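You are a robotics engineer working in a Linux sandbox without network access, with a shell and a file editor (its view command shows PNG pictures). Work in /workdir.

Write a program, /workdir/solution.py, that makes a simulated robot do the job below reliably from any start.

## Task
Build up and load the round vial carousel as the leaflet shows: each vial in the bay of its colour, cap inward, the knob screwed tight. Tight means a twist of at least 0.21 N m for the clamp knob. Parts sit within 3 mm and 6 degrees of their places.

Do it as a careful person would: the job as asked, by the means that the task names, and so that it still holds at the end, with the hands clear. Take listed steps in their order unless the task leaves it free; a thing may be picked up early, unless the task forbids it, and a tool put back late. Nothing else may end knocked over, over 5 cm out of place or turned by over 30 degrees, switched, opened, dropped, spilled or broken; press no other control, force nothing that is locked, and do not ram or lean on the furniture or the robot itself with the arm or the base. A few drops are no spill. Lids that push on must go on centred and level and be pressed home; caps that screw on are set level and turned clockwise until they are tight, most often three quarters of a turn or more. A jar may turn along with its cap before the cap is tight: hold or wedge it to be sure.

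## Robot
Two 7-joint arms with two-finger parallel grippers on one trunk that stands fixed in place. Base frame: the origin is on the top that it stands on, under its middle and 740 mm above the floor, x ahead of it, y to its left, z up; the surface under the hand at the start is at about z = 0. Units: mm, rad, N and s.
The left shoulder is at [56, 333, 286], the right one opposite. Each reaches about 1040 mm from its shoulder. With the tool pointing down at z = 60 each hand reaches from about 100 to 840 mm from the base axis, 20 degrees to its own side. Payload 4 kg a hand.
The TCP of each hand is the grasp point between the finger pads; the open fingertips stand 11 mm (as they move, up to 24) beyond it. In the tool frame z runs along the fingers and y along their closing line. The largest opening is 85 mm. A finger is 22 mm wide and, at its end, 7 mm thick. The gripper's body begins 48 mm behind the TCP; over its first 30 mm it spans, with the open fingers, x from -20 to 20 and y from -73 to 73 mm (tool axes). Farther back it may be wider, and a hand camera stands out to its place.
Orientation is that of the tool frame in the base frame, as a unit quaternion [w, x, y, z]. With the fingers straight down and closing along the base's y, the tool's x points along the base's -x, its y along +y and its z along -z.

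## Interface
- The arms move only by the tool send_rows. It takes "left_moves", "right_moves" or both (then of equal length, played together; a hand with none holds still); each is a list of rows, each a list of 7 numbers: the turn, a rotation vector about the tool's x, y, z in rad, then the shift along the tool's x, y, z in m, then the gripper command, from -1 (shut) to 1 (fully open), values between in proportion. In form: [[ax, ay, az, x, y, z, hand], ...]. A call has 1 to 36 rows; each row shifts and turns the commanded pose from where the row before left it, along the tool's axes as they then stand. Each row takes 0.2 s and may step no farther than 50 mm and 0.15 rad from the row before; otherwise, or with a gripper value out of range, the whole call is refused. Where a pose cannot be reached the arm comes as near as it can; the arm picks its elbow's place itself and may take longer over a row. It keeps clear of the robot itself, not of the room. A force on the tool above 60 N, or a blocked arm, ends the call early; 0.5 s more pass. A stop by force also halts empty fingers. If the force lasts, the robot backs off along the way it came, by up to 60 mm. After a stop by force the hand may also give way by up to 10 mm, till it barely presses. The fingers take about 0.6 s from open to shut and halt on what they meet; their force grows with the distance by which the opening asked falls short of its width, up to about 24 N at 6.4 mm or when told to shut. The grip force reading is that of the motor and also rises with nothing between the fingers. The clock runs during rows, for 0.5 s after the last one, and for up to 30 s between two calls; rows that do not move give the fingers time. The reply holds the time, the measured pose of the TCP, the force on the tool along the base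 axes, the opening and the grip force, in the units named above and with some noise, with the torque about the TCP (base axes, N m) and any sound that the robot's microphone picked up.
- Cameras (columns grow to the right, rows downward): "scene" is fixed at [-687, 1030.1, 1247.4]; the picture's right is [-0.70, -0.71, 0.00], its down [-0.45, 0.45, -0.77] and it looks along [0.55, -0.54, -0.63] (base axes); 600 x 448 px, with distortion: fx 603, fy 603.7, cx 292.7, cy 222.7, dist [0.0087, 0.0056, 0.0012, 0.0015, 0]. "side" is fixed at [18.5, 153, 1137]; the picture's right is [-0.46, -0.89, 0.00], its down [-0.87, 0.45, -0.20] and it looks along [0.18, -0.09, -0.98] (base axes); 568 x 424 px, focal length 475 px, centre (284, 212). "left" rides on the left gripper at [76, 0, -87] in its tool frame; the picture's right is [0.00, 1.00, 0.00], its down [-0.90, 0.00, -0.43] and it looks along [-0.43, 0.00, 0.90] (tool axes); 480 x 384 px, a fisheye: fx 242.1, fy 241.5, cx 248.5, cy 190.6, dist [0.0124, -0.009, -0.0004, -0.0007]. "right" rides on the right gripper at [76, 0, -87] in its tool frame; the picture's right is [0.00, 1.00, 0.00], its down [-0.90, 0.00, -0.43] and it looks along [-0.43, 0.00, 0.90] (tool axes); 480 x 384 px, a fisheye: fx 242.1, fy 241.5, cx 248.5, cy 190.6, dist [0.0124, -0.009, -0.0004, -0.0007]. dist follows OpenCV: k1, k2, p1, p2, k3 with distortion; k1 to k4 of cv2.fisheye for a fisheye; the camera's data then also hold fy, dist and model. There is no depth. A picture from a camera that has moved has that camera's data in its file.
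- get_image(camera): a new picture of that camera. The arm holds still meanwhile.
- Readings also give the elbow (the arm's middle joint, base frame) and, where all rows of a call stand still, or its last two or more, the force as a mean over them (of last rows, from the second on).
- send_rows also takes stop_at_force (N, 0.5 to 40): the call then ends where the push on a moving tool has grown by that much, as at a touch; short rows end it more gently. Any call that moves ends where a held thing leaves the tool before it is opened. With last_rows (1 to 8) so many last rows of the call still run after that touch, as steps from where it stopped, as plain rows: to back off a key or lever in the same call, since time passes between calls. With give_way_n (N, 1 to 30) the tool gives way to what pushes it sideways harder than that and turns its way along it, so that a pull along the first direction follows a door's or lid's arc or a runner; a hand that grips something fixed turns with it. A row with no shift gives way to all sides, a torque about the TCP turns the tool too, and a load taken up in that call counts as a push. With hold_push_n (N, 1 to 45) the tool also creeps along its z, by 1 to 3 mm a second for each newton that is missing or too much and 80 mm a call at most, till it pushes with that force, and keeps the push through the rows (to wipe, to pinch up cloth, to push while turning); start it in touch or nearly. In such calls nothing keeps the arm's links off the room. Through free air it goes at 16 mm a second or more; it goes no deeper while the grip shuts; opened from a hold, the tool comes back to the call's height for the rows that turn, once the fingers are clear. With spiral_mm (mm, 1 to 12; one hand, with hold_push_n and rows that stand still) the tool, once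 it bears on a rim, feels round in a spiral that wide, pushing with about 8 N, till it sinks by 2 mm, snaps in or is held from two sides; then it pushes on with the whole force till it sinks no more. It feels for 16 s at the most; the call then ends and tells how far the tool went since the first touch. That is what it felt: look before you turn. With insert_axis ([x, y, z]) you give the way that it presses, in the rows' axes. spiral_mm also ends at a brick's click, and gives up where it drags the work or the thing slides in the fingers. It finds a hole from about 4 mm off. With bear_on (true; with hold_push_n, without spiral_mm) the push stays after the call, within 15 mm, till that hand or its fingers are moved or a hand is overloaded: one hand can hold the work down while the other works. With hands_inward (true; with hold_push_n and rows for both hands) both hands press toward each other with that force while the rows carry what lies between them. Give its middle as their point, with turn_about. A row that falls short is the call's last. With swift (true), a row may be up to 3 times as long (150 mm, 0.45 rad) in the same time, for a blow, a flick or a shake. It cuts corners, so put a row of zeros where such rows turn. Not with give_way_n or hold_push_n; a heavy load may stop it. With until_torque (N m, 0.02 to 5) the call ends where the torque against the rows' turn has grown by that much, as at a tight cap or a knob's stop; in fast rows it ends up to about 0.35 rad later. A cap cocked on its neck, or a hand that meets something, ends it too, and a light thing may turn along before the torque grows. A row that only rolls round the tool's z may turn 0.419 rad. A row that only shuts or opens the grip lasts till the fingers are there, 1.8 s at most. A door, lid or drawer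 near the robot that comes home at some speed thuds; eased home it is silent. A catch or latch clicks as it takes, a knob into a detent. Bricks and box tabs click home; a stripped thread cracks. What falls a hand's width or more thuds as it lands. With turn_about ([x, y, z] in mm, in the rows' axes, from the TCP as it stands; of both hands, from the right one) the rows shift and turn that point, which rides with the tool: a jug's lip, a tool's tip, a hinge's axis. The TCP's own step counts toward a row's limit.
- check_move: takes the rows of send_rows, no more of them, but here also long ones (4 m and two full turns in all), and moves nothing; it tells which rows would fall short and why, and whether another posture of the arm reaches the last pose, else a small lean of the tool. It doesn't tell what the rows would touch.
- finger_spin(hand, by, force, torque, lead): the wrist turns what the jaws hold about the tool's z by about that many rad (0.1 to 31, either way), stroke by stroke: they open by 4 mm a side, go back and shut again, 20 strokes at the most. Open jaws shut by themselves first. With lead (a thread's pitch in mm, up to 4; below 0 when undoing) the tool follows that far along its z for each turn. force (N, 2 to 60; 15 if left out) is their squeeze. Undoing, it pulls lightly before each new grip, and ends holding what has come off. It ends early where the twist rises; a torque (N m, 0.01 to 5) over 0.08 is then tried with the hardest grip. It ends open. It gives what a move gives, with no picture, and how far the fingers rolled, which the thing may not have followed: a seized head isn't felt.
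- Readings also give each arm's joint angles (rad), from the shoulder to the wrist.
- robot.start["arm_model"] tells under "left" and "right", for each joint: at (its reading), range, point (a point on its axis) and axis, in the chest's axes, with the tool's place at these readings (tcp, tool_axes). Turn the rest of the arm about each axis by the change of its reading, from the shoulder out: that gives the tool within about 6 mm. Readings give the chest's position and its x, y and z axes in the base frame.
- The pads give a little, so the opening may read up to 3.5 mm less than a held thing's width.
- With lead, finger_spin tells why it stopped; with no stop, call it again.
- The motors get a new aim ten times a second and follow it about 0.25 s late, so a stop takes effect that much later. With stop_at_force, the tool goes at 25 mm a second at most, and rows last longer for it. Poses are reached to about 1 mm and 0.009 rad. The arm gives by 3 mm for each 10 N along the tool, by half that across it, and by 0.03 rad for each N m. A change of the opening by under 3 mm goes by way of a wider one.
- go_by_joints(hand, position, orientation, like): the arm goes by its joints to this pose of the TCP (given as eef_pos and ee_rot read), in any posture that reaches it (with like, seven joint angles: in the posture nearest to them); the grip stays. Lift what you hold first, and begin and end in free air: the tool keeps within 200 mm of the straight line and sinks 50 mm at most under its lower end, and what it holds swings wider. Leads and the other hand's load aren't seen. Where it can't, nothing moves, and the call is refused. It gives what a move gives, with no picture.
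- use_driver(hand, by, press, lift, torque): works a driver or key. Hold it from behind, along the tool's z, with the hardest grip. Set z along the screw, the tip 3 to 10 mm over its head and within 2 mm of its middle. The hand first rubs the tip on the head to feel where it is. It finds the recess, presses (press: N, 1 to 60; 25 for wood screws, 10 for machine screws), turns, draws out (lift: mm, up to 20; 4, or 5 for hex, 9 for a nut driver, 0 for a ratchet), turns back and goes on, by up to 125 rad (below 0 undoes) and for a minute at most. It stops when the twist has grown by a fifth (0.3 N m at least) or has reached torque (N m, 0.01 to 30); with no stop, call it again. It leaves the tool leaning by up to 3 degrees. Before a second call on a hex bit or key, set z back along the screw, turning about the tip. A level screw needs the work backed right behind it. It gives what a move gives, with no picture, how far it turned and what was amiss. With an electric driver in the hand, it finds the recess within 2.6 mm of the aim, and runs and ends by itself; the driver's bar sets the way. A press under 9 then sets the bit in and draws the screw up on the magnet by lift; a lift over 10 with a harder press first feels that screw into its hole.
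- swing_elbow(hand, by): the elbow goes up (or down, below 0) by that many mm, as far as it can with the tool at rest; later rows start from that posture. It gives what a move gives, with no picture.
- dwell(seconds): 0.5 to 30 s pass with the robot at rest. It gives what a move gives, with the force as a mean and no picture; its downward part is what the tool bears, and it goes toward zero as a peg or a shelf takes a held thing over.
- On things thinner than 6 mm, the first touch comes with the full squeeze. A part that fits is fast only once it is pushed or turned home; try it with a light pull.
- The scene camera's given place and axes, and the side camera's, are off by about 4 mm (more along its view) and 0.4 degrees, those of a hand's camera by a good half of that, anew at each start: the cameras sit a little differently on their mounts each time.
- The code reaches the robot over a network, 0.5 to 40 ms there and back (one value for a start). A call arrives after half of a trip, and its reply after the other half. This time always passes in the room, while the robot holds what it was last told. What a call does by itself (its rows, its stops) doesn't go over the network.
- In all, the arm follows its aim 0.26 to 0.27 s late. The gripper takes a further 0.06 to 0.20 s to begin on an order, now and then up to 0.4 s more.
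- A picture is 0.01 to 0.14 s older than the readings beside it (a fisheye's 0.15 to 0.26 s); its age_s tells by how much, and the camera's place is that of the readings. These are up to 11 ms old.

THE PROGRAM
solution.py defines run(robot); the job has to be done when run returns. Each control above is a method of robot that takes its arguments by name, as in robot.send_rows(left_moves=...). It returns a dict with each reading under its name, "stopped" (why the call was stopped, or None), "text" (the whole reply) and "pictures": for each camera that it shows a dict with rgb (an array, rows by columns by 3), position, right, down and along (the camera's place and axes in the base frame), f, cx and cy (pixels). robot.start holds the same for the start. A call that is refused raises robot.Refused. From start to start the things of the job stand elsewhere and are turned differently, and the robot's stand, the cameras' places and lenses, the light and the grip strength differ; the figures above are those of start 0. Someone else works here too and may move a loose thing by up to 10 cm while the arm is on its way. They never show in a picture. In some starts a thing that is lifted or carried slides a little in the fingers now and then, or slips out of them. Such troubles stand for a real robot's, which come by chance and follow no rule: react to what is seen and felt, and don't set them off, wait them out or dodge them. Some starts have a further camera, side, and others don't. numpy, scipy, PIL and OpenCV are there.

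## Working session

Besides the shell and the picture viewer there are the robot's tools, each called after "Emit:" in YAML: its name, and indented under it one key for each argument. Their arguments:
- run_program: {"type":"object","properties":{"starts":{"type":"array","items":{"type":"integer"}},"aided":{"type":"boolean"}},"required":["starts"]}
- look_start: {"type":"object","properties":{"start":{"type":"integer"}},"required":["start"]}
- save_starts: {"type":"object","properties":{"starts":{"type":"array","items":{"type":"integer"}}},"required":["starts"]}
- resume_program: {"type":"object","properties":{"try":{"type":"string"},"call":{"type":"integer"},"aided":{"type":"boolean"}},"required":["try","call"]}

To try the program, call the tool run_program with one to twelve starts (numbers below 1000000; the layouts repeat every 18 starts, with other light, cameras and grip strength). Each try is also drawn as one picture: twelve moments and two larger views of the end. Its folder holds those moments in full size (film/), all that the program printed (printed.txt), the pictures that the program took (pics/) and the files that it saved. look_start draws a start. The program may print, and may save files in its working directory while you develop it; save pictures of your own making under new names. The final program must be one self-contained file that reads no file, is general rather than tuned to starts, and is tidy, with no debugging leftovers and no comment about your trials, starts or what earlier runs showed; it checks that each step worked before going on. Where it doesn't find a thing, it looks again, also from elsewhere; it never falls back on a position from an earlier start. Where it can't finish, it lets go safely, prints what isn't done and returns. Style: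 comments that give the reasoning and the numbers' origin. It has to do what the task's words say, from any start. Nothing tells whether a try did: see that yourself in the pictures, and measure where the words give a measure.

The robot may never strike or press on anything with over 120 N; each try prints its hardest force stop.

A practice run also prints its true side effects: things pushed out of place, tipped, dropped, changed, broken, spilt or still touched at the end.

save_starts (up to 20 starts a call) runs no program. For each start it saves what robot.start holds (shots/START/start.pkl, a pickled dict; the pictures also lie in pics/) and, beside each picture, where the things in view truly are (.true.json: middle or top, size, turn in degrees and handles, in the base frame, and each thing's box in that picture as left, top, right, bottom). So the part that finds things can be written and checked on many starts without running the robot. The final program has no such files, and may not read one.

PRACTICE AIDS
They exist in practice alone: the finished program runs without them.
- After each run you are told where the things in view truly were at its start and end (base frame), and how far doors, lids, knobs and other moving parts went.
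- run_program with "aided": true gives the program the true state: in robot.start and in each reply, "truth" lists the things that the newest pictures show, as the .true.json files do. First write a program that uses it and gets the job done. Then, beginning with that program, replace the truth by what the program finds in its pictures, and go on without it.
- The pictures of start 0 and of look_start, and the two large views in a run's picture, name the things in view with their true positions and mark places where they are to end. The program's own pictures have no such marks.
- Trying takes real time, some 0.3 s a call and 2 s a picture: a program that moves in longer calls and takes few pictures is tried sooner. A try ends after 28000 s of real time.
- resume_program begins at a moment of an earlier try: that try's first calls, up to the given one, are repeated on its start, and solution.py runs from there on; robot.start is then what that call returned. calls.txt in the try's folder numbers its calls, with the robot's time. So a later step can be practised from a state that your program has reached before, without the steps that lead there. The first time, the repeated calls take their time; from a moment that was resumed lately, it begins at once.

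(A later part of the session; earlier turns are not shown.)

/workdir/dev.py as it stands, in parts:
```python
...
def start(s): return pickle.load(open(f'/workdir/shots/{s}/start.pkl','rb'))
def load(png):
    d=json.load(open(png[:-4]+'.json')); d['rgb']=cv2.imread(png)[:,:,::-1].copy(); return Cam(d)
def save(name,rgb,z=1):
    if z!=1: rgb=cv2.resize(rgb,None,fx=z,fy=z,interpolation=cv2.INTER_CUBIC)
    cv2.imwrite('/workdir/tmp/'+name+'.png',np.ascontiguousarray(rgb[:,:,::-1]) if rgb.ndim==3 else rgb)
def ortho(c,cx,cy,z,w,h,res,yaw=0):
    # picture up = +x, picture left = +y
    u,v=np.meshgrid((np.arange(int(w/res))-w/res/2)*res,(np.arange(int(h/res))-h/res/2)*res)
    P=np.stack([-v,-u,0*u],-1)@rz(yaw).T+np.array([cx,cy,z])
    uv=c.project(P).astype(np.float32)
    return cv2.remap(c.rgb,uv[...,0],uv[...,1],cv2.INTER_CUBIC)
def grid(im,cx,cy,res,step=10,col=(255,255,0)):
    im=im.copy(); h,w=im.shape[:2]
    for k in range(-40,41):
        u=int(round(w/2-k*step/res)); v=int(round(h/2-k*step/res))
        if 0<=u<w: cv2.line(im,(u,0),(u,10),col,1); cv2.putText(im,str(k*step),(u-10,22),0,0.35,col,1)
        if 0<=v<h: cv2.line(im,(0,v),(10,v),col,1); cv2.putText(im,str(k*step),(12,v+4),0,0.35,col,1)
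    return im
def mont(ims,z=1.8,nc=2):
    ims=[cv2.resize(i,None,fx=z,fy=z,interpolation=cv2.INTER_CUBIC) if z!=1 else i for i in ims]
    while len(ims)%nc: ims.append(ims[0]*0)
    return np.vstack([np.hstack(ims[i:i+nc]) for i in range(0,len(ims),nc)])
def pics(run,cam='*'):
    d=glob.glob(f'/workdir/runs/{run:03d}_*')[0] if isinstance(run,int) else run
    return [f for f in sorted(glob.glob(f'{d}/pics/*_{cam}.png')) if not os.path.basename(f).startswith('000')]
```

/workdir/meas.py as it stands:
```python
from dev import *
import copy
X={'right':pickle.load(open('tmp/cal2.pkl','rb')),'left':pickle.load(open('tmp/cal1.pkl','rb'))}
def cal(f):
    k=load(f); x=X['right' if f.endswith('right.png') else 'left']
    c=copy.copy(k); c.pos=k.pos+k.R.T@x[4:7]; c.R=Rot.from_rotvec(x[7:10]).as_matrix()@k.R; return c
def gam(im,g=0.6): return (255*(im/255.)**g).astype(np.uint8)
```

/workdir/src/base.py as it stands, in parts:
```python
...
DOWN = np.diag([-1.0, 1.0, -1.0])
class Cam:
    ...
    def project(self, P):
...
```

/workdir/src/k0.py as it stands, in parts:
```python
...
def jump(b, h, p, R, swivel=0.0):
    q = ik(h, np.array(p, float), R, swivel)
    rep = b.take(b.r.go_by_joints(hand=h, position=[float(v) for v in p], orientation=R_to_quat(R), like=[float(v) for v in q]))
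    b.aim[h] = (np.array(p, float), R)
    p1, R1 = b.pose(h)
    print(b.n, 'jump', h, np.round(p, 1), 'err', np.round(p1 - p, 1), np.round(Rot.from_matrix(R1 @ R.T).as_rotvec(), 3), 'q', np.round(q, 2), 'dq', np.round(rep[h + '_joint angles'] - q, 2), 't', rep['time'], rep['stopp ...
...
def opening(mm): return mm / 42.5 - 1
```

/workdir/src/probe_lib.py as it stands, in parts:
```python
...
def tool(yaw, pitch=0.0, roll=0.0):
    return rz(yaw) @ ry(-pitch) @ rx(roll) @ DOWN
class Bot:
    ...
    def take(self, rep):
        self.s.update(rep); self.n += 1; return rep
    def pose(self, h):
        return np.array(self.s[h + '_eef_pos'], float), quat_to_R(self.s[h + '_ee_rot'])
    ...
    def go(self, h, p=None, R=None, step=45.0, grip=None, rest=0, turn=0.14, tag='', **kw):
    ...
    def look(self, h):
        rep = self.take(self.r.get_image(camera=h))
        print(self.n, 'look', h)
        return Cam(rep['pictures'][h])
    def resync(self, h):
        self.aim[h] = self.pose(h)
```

View /workdir/tmp/m.png

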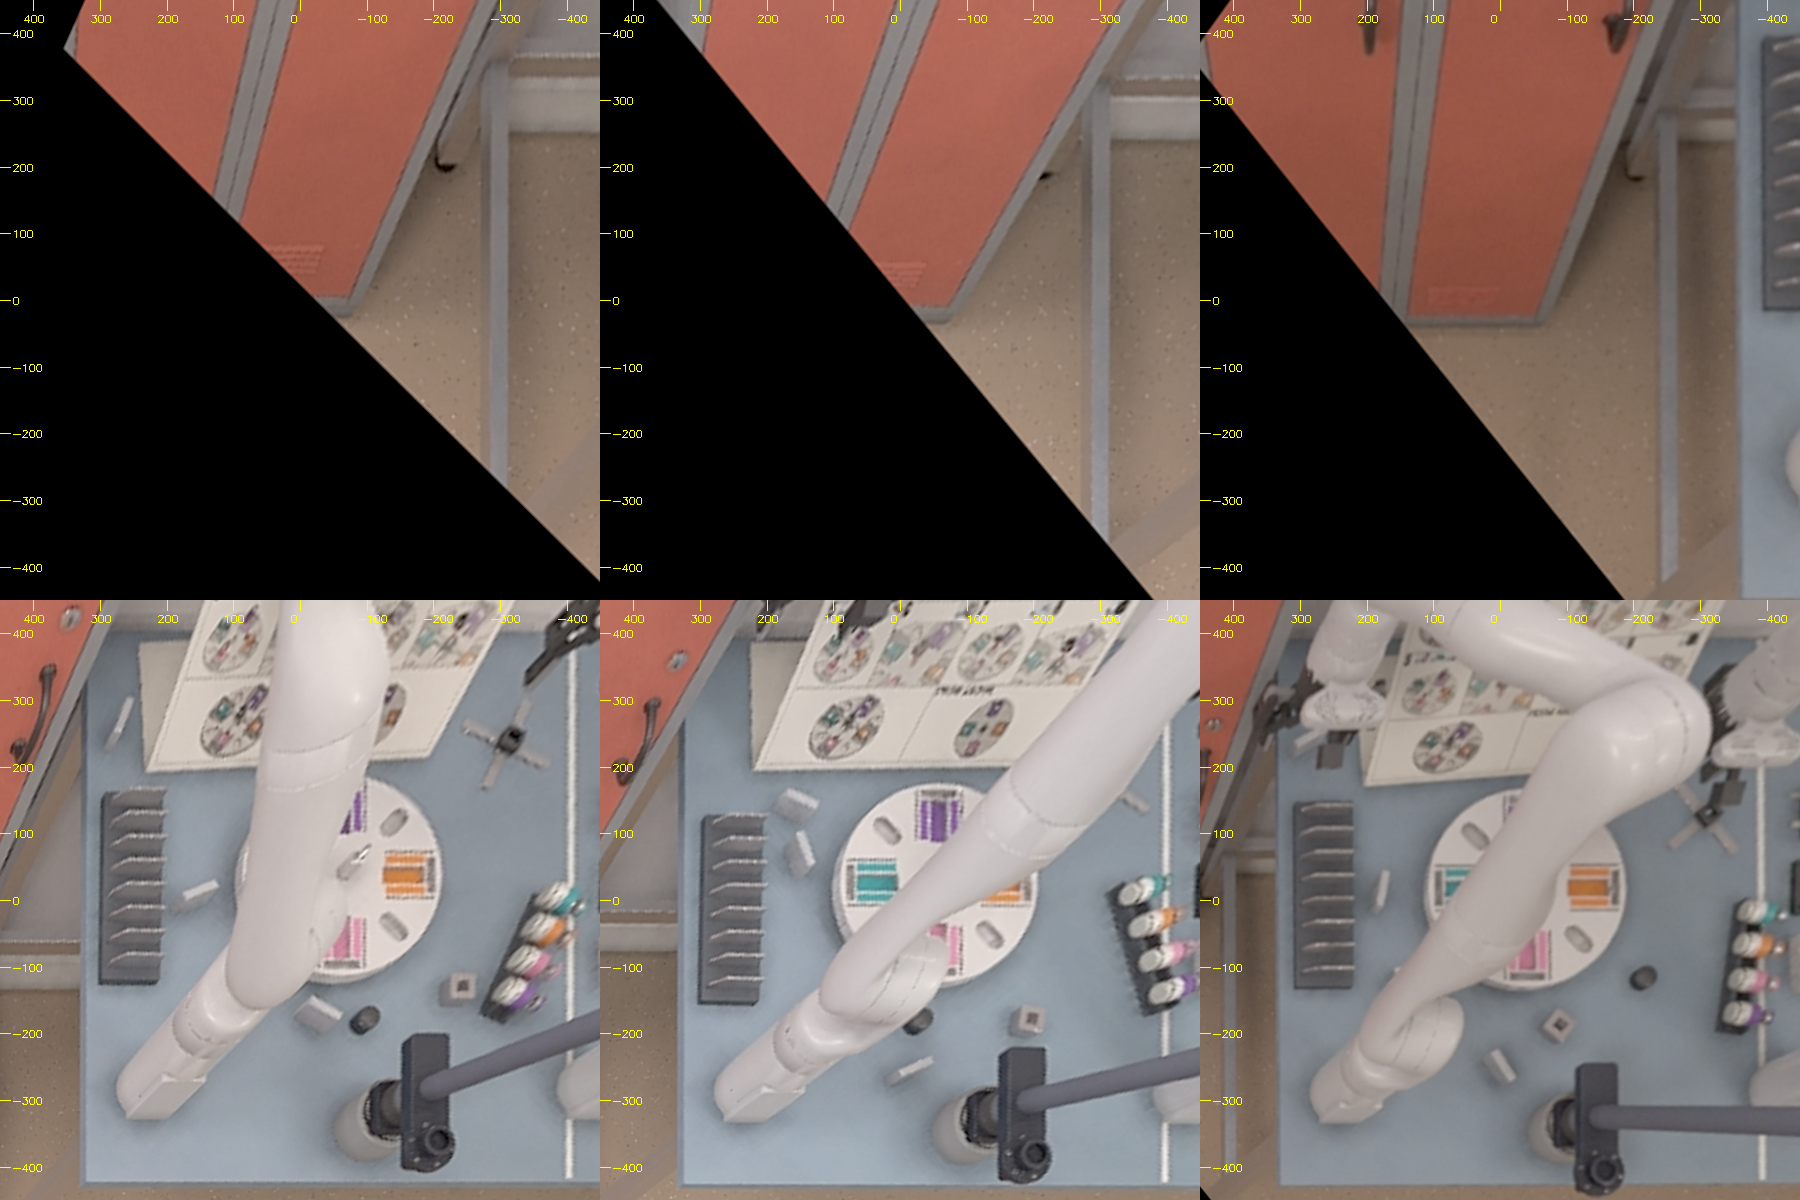

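```bash
cd /workdir && python3 -c "
from meas import *
ims=[]
for z in (0,110):
  for s in (3,15,10,17):
    c=Cam(start(s)['pictures']['scene'])
    ims.append(grid(gam(ortho(c,0,0,z,260,260,0.55)),0,0,0.55,20))
def side(c,y,res=0.55,w=260,h=260):
    u,v=np.meshgrid((np.arange(int(w/res))-w/res/2)*res,(np.arange(int(h/res))-h/res/2)*res)
    P=np.stack([-u,0*u+y,100-v],-1); uv=c.project(P).astype(np.float32)
    return cv2.remap(c.rgb,uv[...,0],uv[...,1],cv2.INTER_CUBIC)
for s in (6,9,3,15):
    ims.append(grid(gam(side(Cam(start(s)['pictures']['scene']),0)),0,0,0.55,20))
save('m',mont(ims,1,4))
for s in range(18): print(s,np.round(start(s)['pictures']['scene']['position']),np.round(start(s)['pictures']['side']['position']))
"
```

```text
0 [-687. 1030. 1247.] [  18.  153. 1137.]
1 [-575.  825.  901.] [ 540. -716.  712.]
2 [-188. -321.  853.] [-784. 1186.  988.]
3 [-317.  604.  809.] [-267. -455.  861.]
4 [-582. 1130. 1355.] [ 438. -735.  790.]
5 [201. 826. 834.] [ -75. -872. 1063.]
6 [281. 806. 736.] [-376.  697. 1082.]
7 [121. 751. 923.] [  94.   39. 1134.]
8 [289. 738. 878.] [-601. 1045.  476.]
9 [ 301. -773.  677.] [-500. 1765. 1320.]
10 [-361.  925. 1032.] [326. 737. 934.]
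11 [ -90. -210.  914.] [214. 994. 771.]
12 [  94. 1175.  762.] [  49. -158.  960.]
13 [  246. -1122.   828.] [-278. 1501. 1018.]
14 [-355.  844. 1584.] [-78. 506. 974.]
15 [-162. -327.  922.] [202. 744. 922.]
16 [-384.  698. 1211.] [-578. -731. 1514.]
17 [-147.  881. 1186.] [-444. -772. 1558.]
```

View /workdir/tmp/m.png

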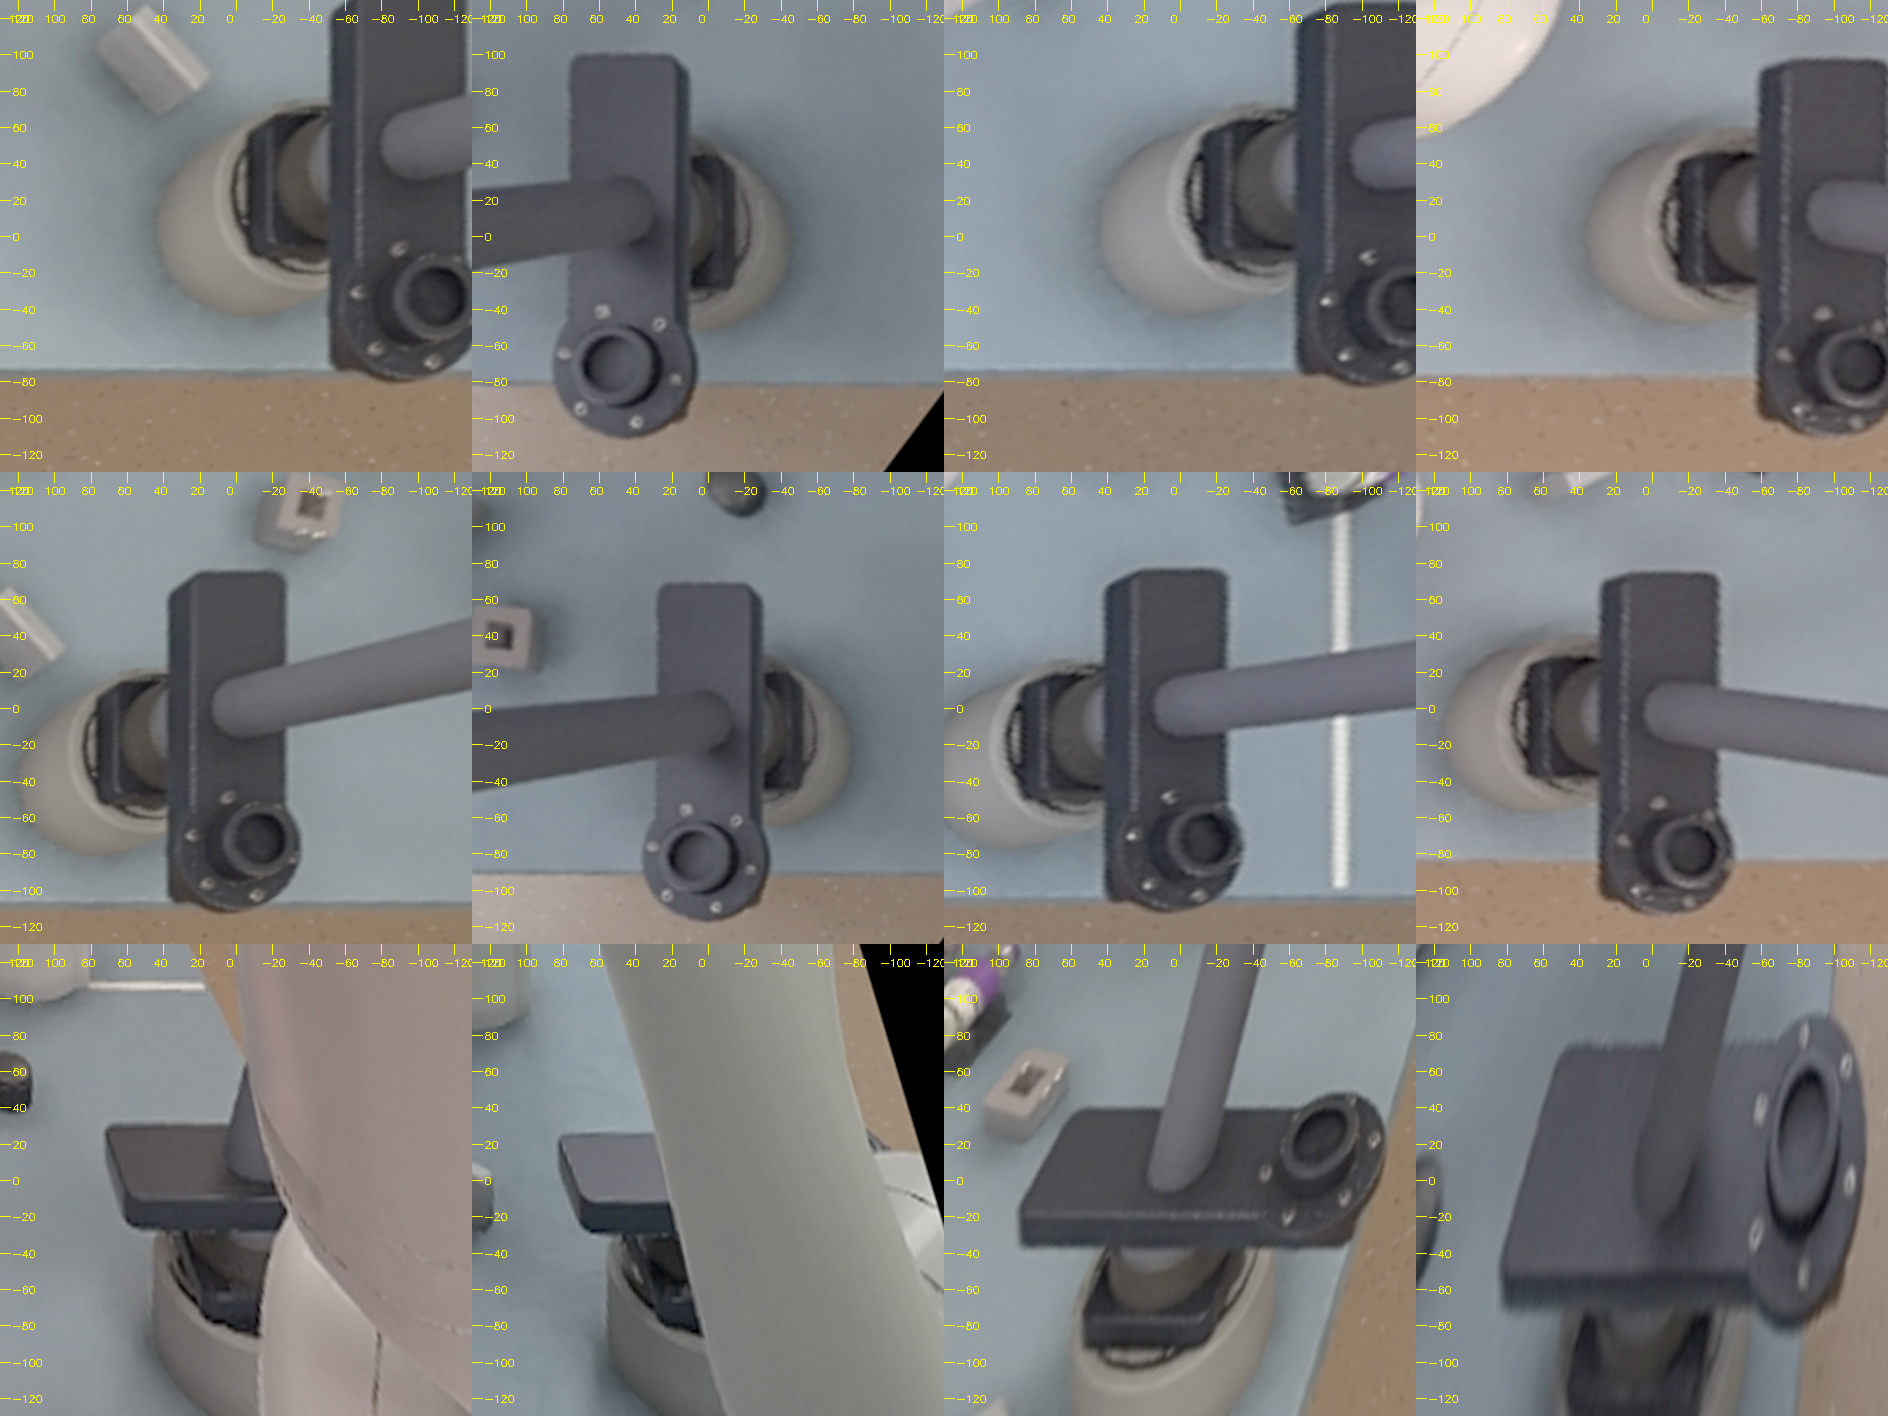

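```bash
cd /workdir && sed -n '/^def run/,$p' runs/004*/solution.py | tail -14; grep -n "look" -B1 runs/004*/printed.txt | tail -24 | cut -c1-110; ls runs/004*/pics | grep png | tail -9
```

```text
    b.go('right', [330, -130, 200], tool(0))
    R = tool(math.pi / 2 - 2 * math.pi, 0.9)
    b.go('right', [330, -130, 200], tool(0.6, 0.3))
    robot.go_by_joints(hand='right', position=[330, -20, 300], orientation=R_to_quat(tool(math.pi / 2, 1.12)))
    b.take(robot.dwell(seconds=0.5)); b.resync('right')
    b.go('right', rest=1); b.look('right')
    b.go('left', [330, 200, 200], tool(math.pi / 2), rest=2); b.look('right')
    b.go('left', grip=-0.3, rest=5); b.look('right')
    b.go('left', grip=-1, rest=5); b.look('right')
    b.go('left', [330, 200, 300], tool(math.pi / 2), rest=2); b.look('right')
    b.go('left', [330, 200, 300], tool(0), rest=2); b.look('right')
    b.go('left', [330, 200, 300], tool(math.pi / 2), grip=-0.5, rest=5); b.look('right')
    b.go('left', grip=1, rest=5); b.look('right')
    b.go('left', [330, 200, 100], tool(0), rest=2); b.look('right')
13:13 look right
14-14  r [318.4  93.7 127. ] err [-0.3 -1.6  0.5] [-0.003 -0.001  0.   ] F [0.14, 0.15, 0.03] T [0.01, -0.01, 
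15:15 look right
16-16  r [353.5 103.  167. ] err [-0.1  0.4  0.3] [ 0.    -0.003  0.002] F [0.01, -0.11, -0.08] T [-0.01, 0.02
17:17 look right
--
49-48  r [330.3 -19.9 300.2] err [0. 0. 0.] [0. 0. 0.] F [0.2, 0.14, -0.24] T [0.02, 0.03, -0.04] w 85.2 t 83.
50:49 look right
51-50  l [330. 200. 200.] err [-0.1 -0.4 -0.1] [0.004 0.001 0.003] F [-0.25, -0.35, -0.37] T [0.01, -0.03, -0.
52:51 look right
53-52  l [330. 200. 200.] err [-0.1 -0.4 -0.1] [0.004 0.001 0.003] F [0.23, 0.0, 0.04] T [0.0, 0.01, 0.0] w 30
54:53 look right
55-54  l [330. 200. 200.] err [-0.1 -0.4 -0.1] [0.004 0.001 0.003] F [0.05, 0.03, -0.15] T [0.02, -0.02, 0.0] 
56:55 look right
57-56  l [330. 200. 300.] err [-1.8 -2.6 -1.7] [0.001 0.001 0.003] F [-0.38, 0.17, 0.72] T [0.01, 0.0, 0.01] w
58:57 look right
59-58  l [330. 200. 300.] err [ 0.  -0.1 -0.3] [-0.006 -0.002  0.   ] F [-0.04, 0.25, 0.06] T [0.01, -0.02, 0.
60:59 look right
61-60  l [330. 200. 300.] err [-0.6  0.6 -0.2] [-0.001  0.001 -0.001] F [-0.19, -0.16, -0.47] T [0.02, 0.0, -0
62:61 look right
63-62  l [330. 200. 300.] err [-0.5  0.6 -0.3] [-0.001  0.001 -0.001] F [0.02, 0.24, 0.12] T [0.0, 0.0, 0.0] w
64:63 look right
65-64  l [330. 200. 100.] err [-0.5 -1.7 -0.6] [-0.002  0.    -0.002] F [0.26, -0.03, -0.61] T [0.0, 0.0, 0.02
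66:65 look right
063_right.png
066_right.png
068_right.png
070_right.png
073_right.png
075_right.png
078_right.png
080_right.png
083_right.png
```

```bash
cd /workdir && python3 -c "
from meas import *
K=[cal(f) for f in pics(4)[-9:]]
def side(c,p,res=0.55,w=260,h=400):
    u,v=np.meshgrid((np.arange(int(w/res))-w/res/2)*res,(np.arange(int(h/res))-h/res/2)*res)
    P=np.stack([-u,0*u,150-v],-1)+p; uv=c.project(P).astype(np.float32)
    return cv2.remap(c.rgb,uv[...,0],uv[...,1],cv2.INTER_CUBIC)
ims=[]
for i,p in ((5,[330,200,300]),(4,[328.2,197.4,298.3]),(6,[329.4,200.6,299.8]),(7,[329.5,200.6,299.7]),(8,[329.5,198.3,99.4]),(3,[330,199.6,200]),(2,[330,199.6,200]),(1,[330,199.6,200])):
    ims.append(grid(gam(side(K[i],np.array(p))),0,0,0.55,20))
save('m',mont(ims,1,4))
"
```

```text
(no output)
```

View /workdir/tmp/m.png

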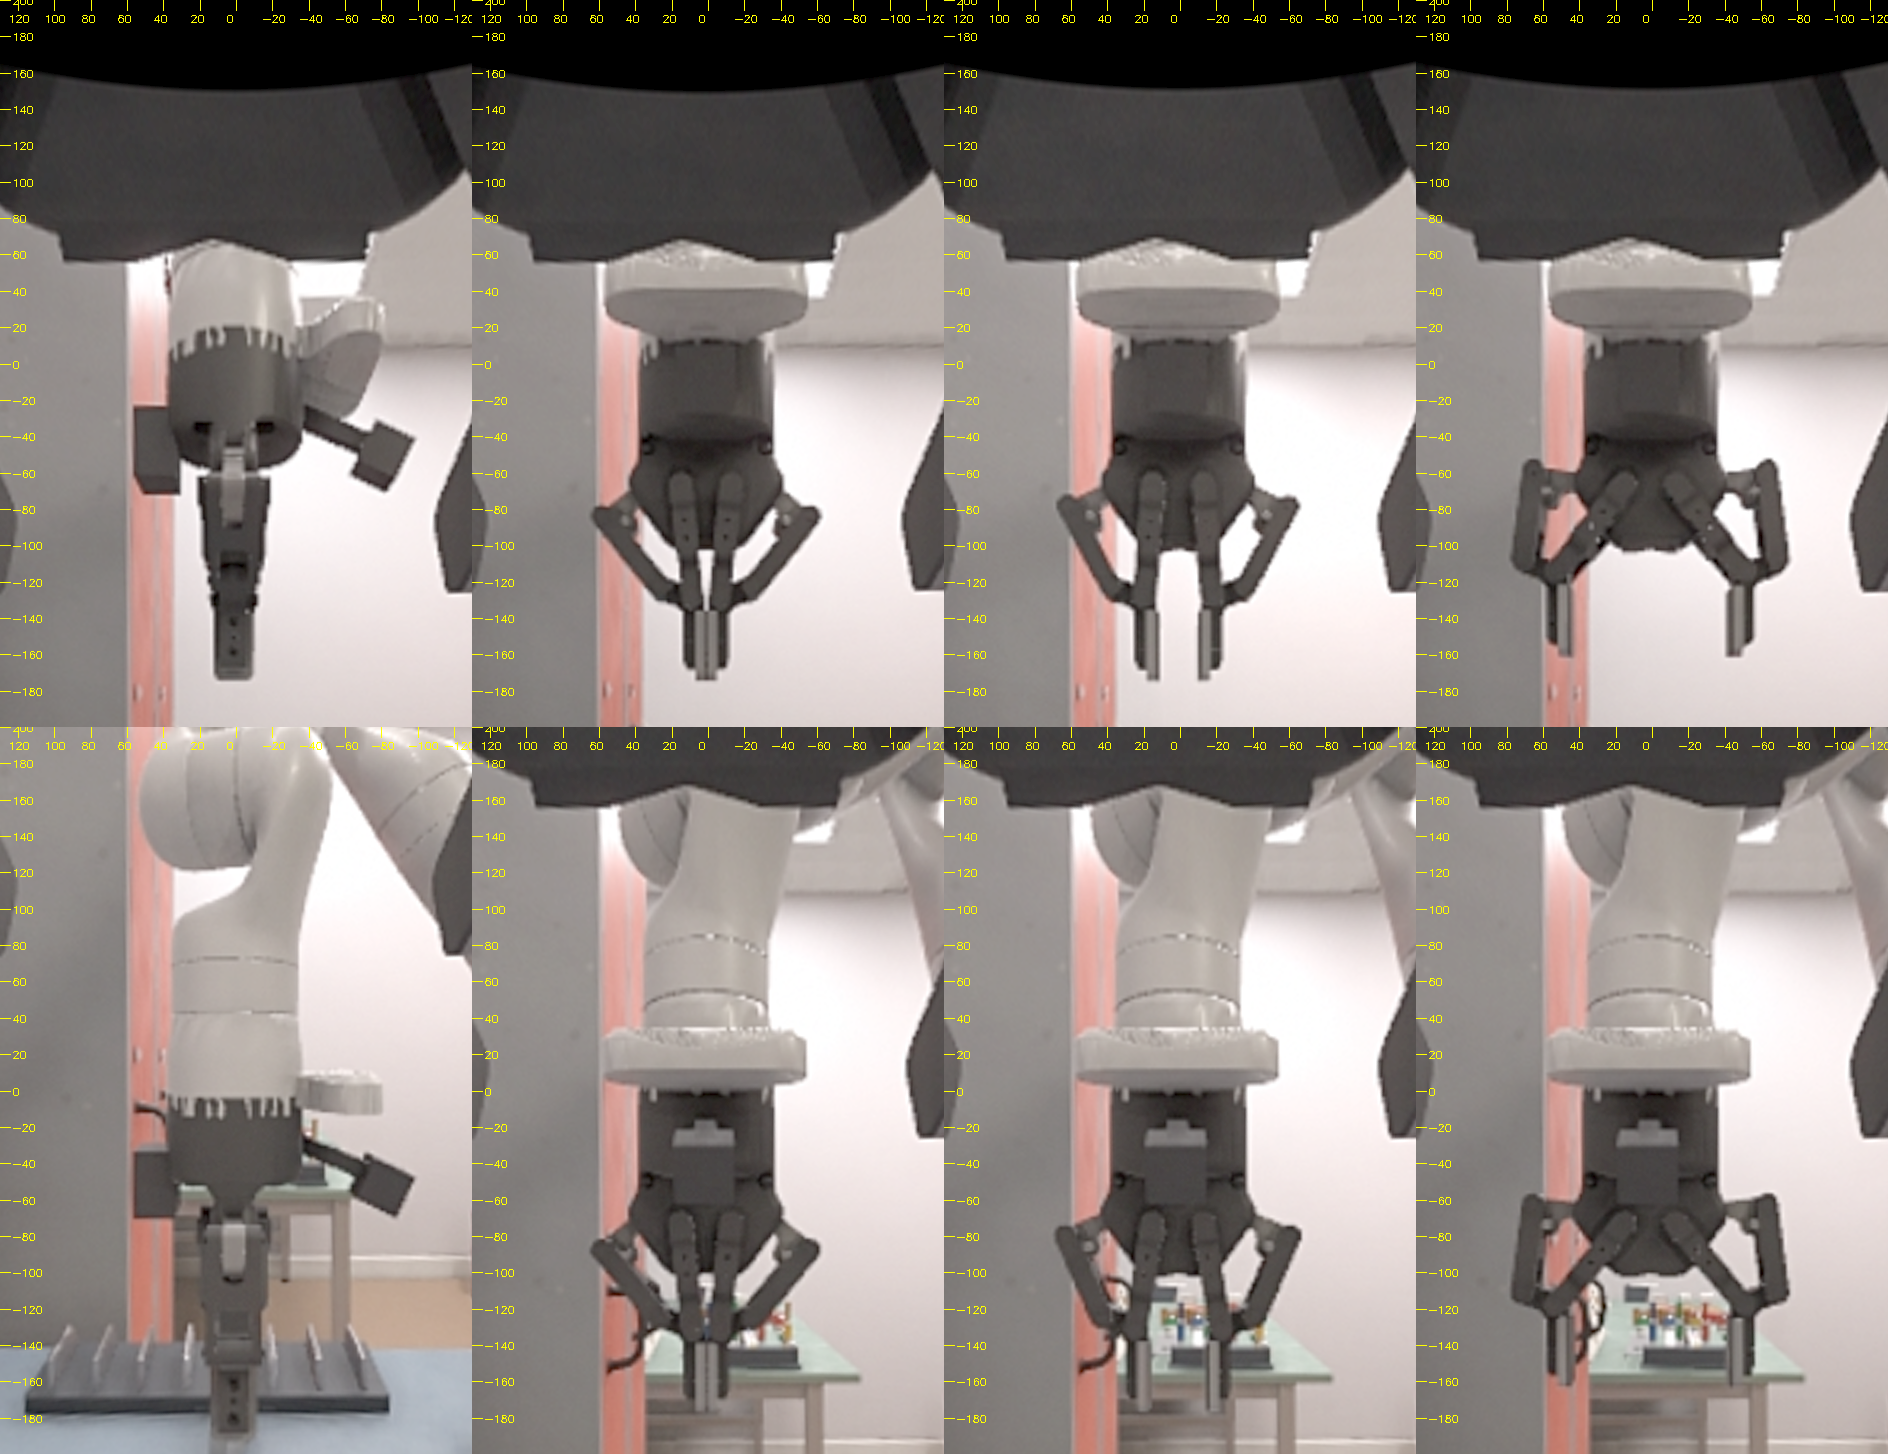

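```bash
cd /workdir && cat >> meas.py <<'EOF'
def plane(c,o,ex,ey,w,h,res):
    # picture right = ex, picture up = ey ; grid labels: left positive
    u,v=np.meshgrid((np.arange(int(w/res))-w/res/2)*res,(np.arange(int(h/res))-h/res/2)*res)
    P=np.array(o,float)+u[...,None]*np.array(ex,float)-v[...,None]*np.array(ey,float); uv=c.project(P).astype(np.float32)
    return cv2.remap(c.rgb,uv[...,0],uv[...,1],cv2.INTER_CUBIC)
EOF
python3 -c "
from meas import *
K=[cal(f) for f in pics(10)]
r=0.15
ims=[grid(plane(K[10],[353.4,63-d,60],[1,0,0],[0,0,1],60,80,r),0,0,r,5) for d in (8,0)]
k=cal(pics(6,'right')[0])
ims+=[grid(plane(k,[353.4,63,60],[1,0,0],[0,0,1],60,80,r),0,0,r,5)]
ims+=[grid(gam(ortho(K[8],225,-222,z,60,80,r,math.radians(66))),0,0,r,5) for z in (27,)]
ims2=[grid(gam(ortho(K[9],272,-244,z,60,80,r,math.radians(66))),0,0,r,5) for z in (27,42)]
ims2+=[grid(gam(ortho(K[8],225,-222,z,60,80,r,math.radians(66))),0,0,r,5) for z in (42,)]
ims2+=[grid(gam(plane(k,[350,150,135],[1,0,0],[0,0,1],90,120,r*1.5)),0,0,r*1.5,5)]
save('m',mont(ims+ims2,1,4))
"
cat > src/p10.py <<'EOF'
def say(b, h, rep, tag):
    extra = [l for l in rep['text'].split('\n') if not l.startswith(('left_', 'right_', 'time', 'chest', 'left joints', 'right joints'))]
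    p, R = b.pose(h)
    LOG.append(f"{b.n} {tag} {np.round(p, 1)} {np.round(Rot.from_matrix(R @ DOWN.T).as_rotvec(), 3)} F {rep[h + '_ft_force']} T {rep[h + '_wrist_torque']} w {rep[h + '_width']} t {rep['time']} {extra}")
LOG = []
def run(robot):
    b = Bot(robot)
    jump(b, 'left', [330, 330, 250], tool(0))
    h = 'right'; D = np.array([353.4, 63.0, 0])
    for name, p, yaw, z, w in (('collar', [201.5, -125.5], math.pi / 2 - 0.025, 26, 48), ('spider', [571, -204.7], math.radians(90 - 25.5), 26.5, 44), ('knob', [157, 11.2], math.pi / 2, 30, 44)):
        jump(b, h, [*p, 150], tool(yaw))
        b.go(h, [*p, 70], grip=opening(w), step=20, rest=2)
        say(b, h, b.go(h, [*p, z], step=5, stop_at_force=5), name + ' down')
        say(b, h, b.go(h, grip=-1, rest=4), 'shut')
        b.go(h, [*p, 150], step=15, rest=2); b.look(h)
        jump(b, h, D + [0, 0, 150], tool(math.pi / 2))
        jump(b, 'left', [353, 200, 150], tool(-math.pi / 2, 1.12), 0.5); b.go('left', rest=1); b.look('left')
        b.go(h, D + [0, 0, 122], step=10, rest=1); b.look(h)
        say(b, h, b.go(h, D + [0, 0, 50], step=3, stop_at_force=4), 'touch'); b.go(h, rest=2); b.look('left')
        if b.pose(h)[0][2] > {'collar': 60, 'spider': 80, 'knob': 0}[name]:
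            rep = b.take(robot.send_rows(right_moves=[[0] * 6 + [-1]] * 4, hold_push_n=6, spiral_mm=3)); b.resync(h); say(b, h, rep, 'spiral')
            b.go(h, rest=2); b.look('left')
        if name == 'knob': break
        say(b, h, b.go(h, np.r_[b.aim[h][0][:2], 50], step=3, stop_at_force=4), 'touch')
        b.go(h, grip=opening(w), rest=3)
        b.go(h, b.aim[h][0] + [0, 0, 80], step=20, rest=2); b.look('left'); b.look(h)
        jump(b, 'left', [330, 330, 250], tool(0))
    print('\n'.join(LOG))
EOF
cat src/base.py src/probe_lib.py src/k0.py src/p10.py > solution.py
```

```text
(no output)
```

View /workdir/tmp/m.png

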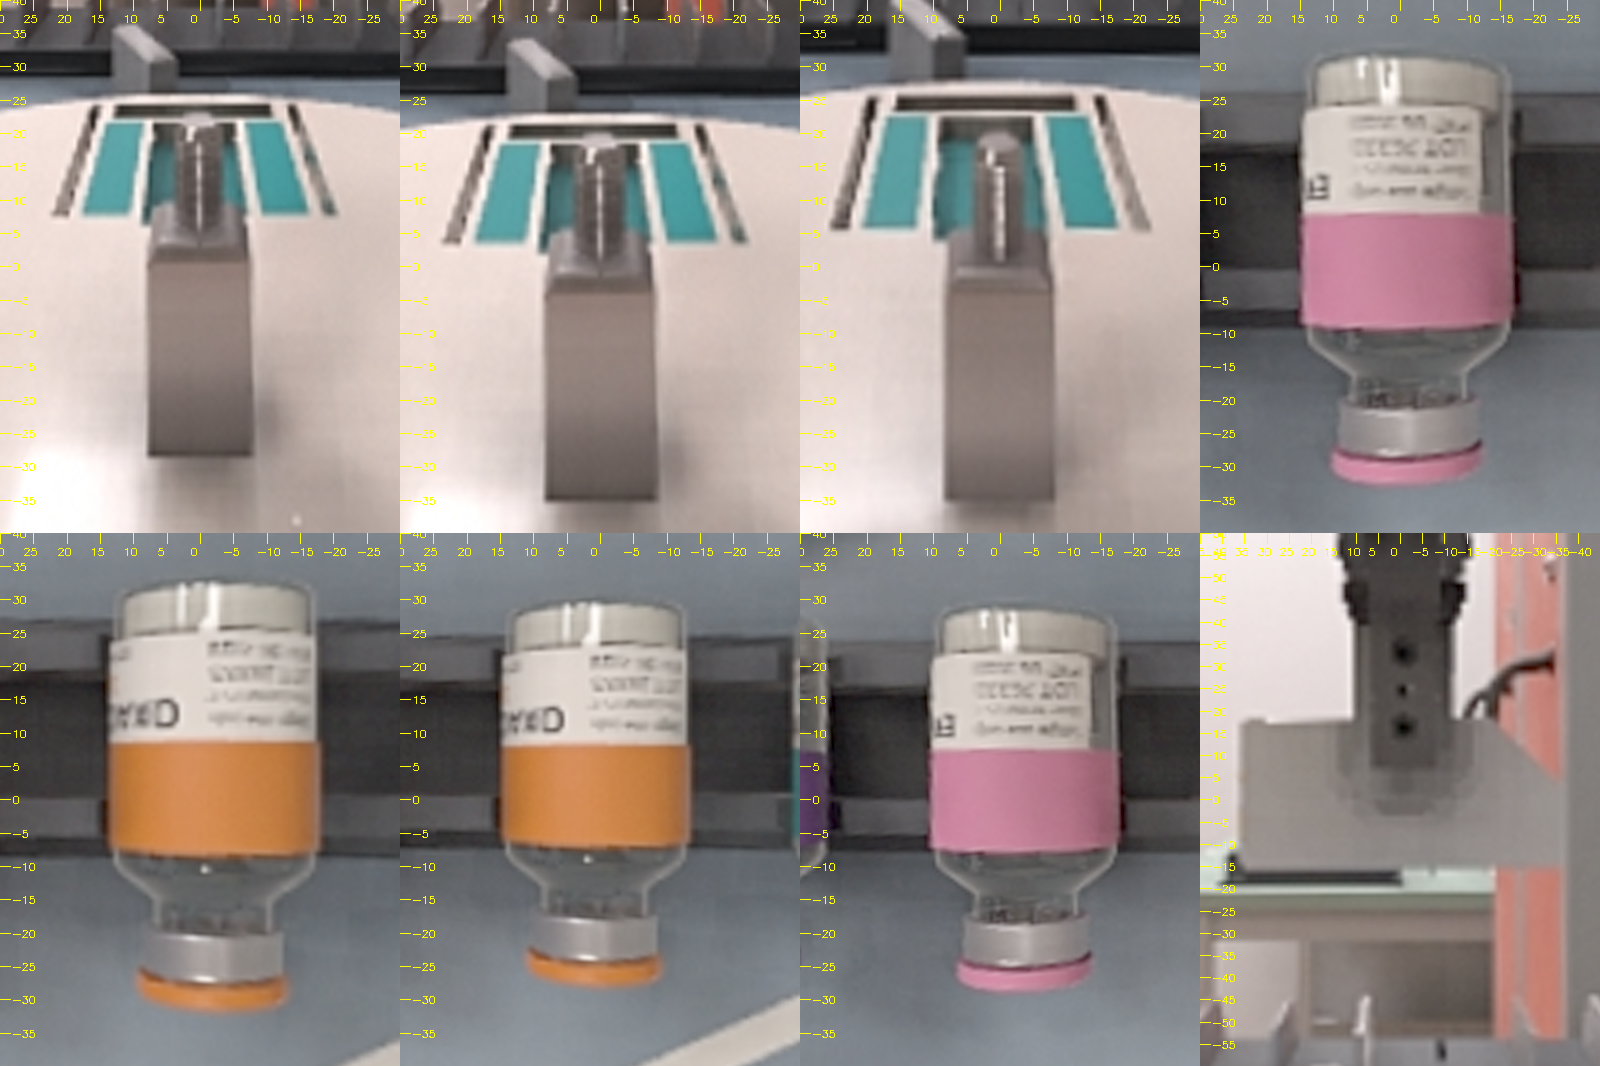

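Emit:
run_program:
  starts: [0]
  aided: true

```text
start 0: the program ran to its end; ended at 148 s after 64 calls; force stops 0; side effects: vt knob is still touched; picture: runs/011_start0/film.png
truly, at the start (base frame, mm): bay fin middle [232.0, 361.0, 22.0], turned -91.0 degrees; bay fin middle [266.0, 360.0, 22.0], turned -91.0 degrees; bay fin middle [300.0, 360.0, 22.0], turned -91.0 degrees; bay fin middle [334.0, 360.0, 22.0], turned -91.0 degrees; bay fin middle [368.0, 359.0, 22.0], turned -91.0 degrees; bay fin middle [402.0, 359.0, 22.0], turned -91.0 degrees; bay fin middle [436.0, 358.0, 22.0], turned -91.0 degrees; bay fin middle [470.0, 358.0, 22.0], turned -91.0 degrees; end stop middle [159.0, 86.0, 17.0], turned 151.0 degrees; end stop middle [330.0, 270.0, 17.0], turned 22.0 degrees; end stop middle [583.0, 383.0, 17.0], turned 68.0 degrees; end stop middle [144.0, 258.0, 17.0], turned 120.0 degrees; orange cap vial middle [272.0, -244.0, 27.0], turned 156.0 degrees; purple cap vial middle [179.0, -202.0, 27.0], turned -24.0 degrees; teal cap vial middle [318.0, -264.0, 27.0], turned 156.0 degrees; pink cap vial middle [225.0, -222.0, 27.0], turned -24.0 degrees
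truly, at the end (base frame, mm): bay fin middle [232.0, 361.0, 22.0], turned -91.0 degrees; bay fin middle [266.0, 360.0, 22.0], turned -91.0 degrees; bay fin middle [300.0, 360.0, 22.0], turned -91.0 degrees; bay fin middle [334.0, 360.0, 22.0], turned -91.0 degrees; bay fin middle [368.0, 359.0, 22.0], turned -91.0 degrees; bay fin middle [402.0, 359.0, 22.0], turned -91.0 degrees; bay fin middle [436.0, 358.0, 22.0], turned -91.0 degrees; bay fin middle [470.0, 358.0, 22.0], turned -91.0 degrees; end stop middle [159.0, 86.0, 17.0], turned 151.0 degrees; end stop middle [330.0, 270.0, 17.0], turned 22.0 degrees; end stop middle [583.0, 383.0, 17.0], turned 68.0 degrees; end stop middle [144.0, 258.0, 17.0], turned 120.0 degrees; orange cap vial middle [272.0, -244.0, 27.0], turned 156.0 degrees; purple cap vial middle [179.0, -202.0, 27.0], turned -24.0 degrees; teal cap vial middle [318.0, -264.0, 27.0], turned 156.0 degrees; pink cap vial middle [225.0, -222.0, 27.0], turned -24.0 degrees
2 -0.002  1.545] F [-0.5, 0.0, 0.4] T [0.01, -0.03, 0.0] w 36.1 t 34.5 []
14 touch [352.3  63.6  57.5] [ 0.002 -0.002  1.574] F [-2.0, 1.4, 0.4] T [-0.02, 0.01, 0.02] w 36.1 t 52.8 ["stopped in row 24 (right hand): the force on the tool changed by as much as was asked; the commanded pose now lies on the row's line, as far along as the tool got"]
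17 touch [352.3  63.4  57.5] [ 0.002 -0.002  1.572] F [-2.6, 1.2, 0.5] T [0.02, 0.05, 0.01] w 36.1 t 54.9 ["stopped in row 2 (right hand): the force on the tool changed by as much as was asked; the commanded pose now lies on the row's line, as far along as the tool got"]
25 spider down [ 572.4 -205.7   26.9] [-0.002 -0.002  1.126] F [-0.5, -0.2, -0.9] T [-0.02, 0.0, 0.01] w 44.0 t 72.1 []
26 shut [ 572.  -205.5   27.1] [0.    0.    1.126] F [-0.3, -0.6, 0.4] T [0.02, -0.03, 0.01] w 29.9 t 74.0 []
35 touch [353.   62.8  88. ] [0.002 0.002 1.571] F [-2.1, -0.2, -0.7] T [0.01, 0.03, -0.03] w 29.9 t 92.0 ["stopped in row 13 (right hand): the force on the tool changed by as much as was asked; the commanded pose now lies on the row's line, as far along as the tool got"]
38 spiral [352.1  62.2  77.5] [-0.009 -0.007  1.571] F [0.1, 0.8, 0.3] T [0.0, 0.01, 0.0] w 29.9 t 96.4 ['the right tool went since the first touch: [-1.2, -0.4, -10.4]', 'stopped in row 4 (right hand): it sank and bears again, or is held from two sides; the commanded pose is now the measured one']
41 touch [352.1  62.2  77.5] [-0.009 -0.007  1.571] F [0.1, -0.6, 0.8] T [-0.01, 0.04, -0.01] w 29.9 t 98.5 ["stopped in row 2 (right hand): the force on the tool changed by as much as was asked; the commanded pose now lies on the row's line, as far along as the tool got"]
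49 knob down [156.8   9.8  30.6] [-0.002  0.     1.568] F [0.7, -0.3, -0.3] T [-0.02, -0.04, 0.02] w 44.8 t 115.2 []
50 shut [156.9   9.8  30.6] [-0.002  0.     1.568] F [0.1, 0.0, 0.3] T [0.03, 0.05, -0.01] w 31.6 t 117.2 []
59 touch [353.9  63.5 108.2] [0.    0.004 1.568] F [0.6, -0.3, -0.5] T [0.03, 0.01, 0.01] w 31.4 t 133.2 ["stopped in row 7 (right hand): the force on the tool changed by as much as was asked; the commanded pose now lies on the row's line, as far along as the tool got"]
62 spiral [353.1  62.  102.1] [ 0.011 -0.002  1.568] F [-1.2, -0.3, 1.0] T [0.02, -0.05, -0.01] w 30.7 t 146.5 ['the right tool went since the first touch: [-0.3, -1.5, -5.6]', 'stopped in row 4 (right hand): it sank and bears again, or is held from two sides; the commanded pose is now the measured one']
```

```bash
cd /workdir; grep -v -E "^[0-9]+ (jump|look| [rl] )|^STOP|^resync|^     " runs/011*/printed.txt | cut -c1-260; python3 -c "
from dev import *
ims=[load(f).rgb[20:270,110:390] for f in pics(11)]
save('m',mont(ims,1.3,5))
"
```

```text
4 collar down [ 200.7 -125.2   26.3] [0.002 0.    1.545] F [0.0, -0.8, -0.1] T [0.02, 0.0, 0.0] w 47.8 t 32.8 []
5 shut [ 200.7 -125.    26.4] [ 0.002 -0.002  1.545] F [-0.5, 0.0, 0.4] T [0.01, -0.03, 0.0] w 36.1 t 34.5 []
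14 touch [352.3  63.6  57.5] [ 0.002 -0.002  1.574] F [-2.0, 1.4, 0.4] T [-0.02, 0.01, 0.02] w 36.1 t 52.8 ["stopped in row 24 (right hand): the force on the tool changed by as much as was asked; the commanded pose now lies on the row's line, as far along as t
17 touch [352.3  63.4  57.5] [ 0.002 -0.002  1.572] F [-2.6, 1.2, 0.5] T [0.02, 0.05, 0.01] w 36.1 t 54.9 ["stopped in row 2 (right hand): the force on the tool changed by as much as was asked; the commanded pose now lies on the row's line, as far along as the
25 spider down [ 572.4 -205.7   26.9] [-0.002 -0.002  1.126] F [-0.5, -0.2, -0.9] T [-0.02, 0.0, 0.01] w 44.0 t 72.1 []
26 shut [ 572.  -205.5   27.1] [0.    0.    1.126] F [-0.3, -0.6, 0.4] T [0.02, -0.03, 0.01] w 29.9 t 74.0 []
35 touch [353.   62.8  88. ] [0.002 0.002 1.571] F [-2.1, -0.2, -0.7] T [0.01, 0.03, -0.03] w 29.9 t 92.0 ["stopped in row 13 (right hand): the force on the tool changed by as much as was asked; the commanded pose now lies on the row's line, as far along as th
38 spiral [352.1  62.2  77.5] [-0.009 -0.007  1.571] F [0.1, 0.8, 0.3] T [0.0, 0.01, 0.0] w 29.9 t 96.4 ['the right tool went since the first touch: [-1.2, -0.4, -10.4]', 'stopped in row 4 (right hand): it sank and bears again, or is held from two sides; the c
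41 touch [352.1  62.2  77.5] [-0.009 -0.007  1.571] F [0.1, -0.6, 0.8] T [-0.01, 0.04, -0.01] w 29.9 t 98.5 ["stopped in row 2 (right hand): the force on the tool changed by as much as was asked; the commanded pose now lies on the row's line, as far along as t
49 knob down [156.8   9.8  30.6] [-0.002  0.     1.568] F [0.7, -0.3, -0.3] T [-0.02, -0.04, 0.02] w 44.8 t 115.2 []
50 shut [156.9   9.8  30.6] [-0.002  0.     1.568] F [0.1, 0.0, 0.3] T [0.03, 0.05, -0.01] w 31.6 t 117.2 []
59 touch [353.9  63.5 108.2] [0.    0.004 1.568] F [0.6, -0.3, -0.5] T [0.03, 0.01, 0.01] w 31.4 t 133.2 ["stopped in row 7 (right hand): the force on the tool changed by as much as was asked; the commanded pose now lies on the row's line, as far along as the 
62 spiral [353.1  62.  102.1] [ 0.011 -0.002  1.568] F [-1.2, -0.3, 1.0] T [0.02, -0.05, -0.01] w 30.7 t 146.5 ['the right tool went since the first touch: [-0.3, -1.5, -5.6]', 'stopped in row 4 (right hand): it sank and bears again, or is held from two sides;
```

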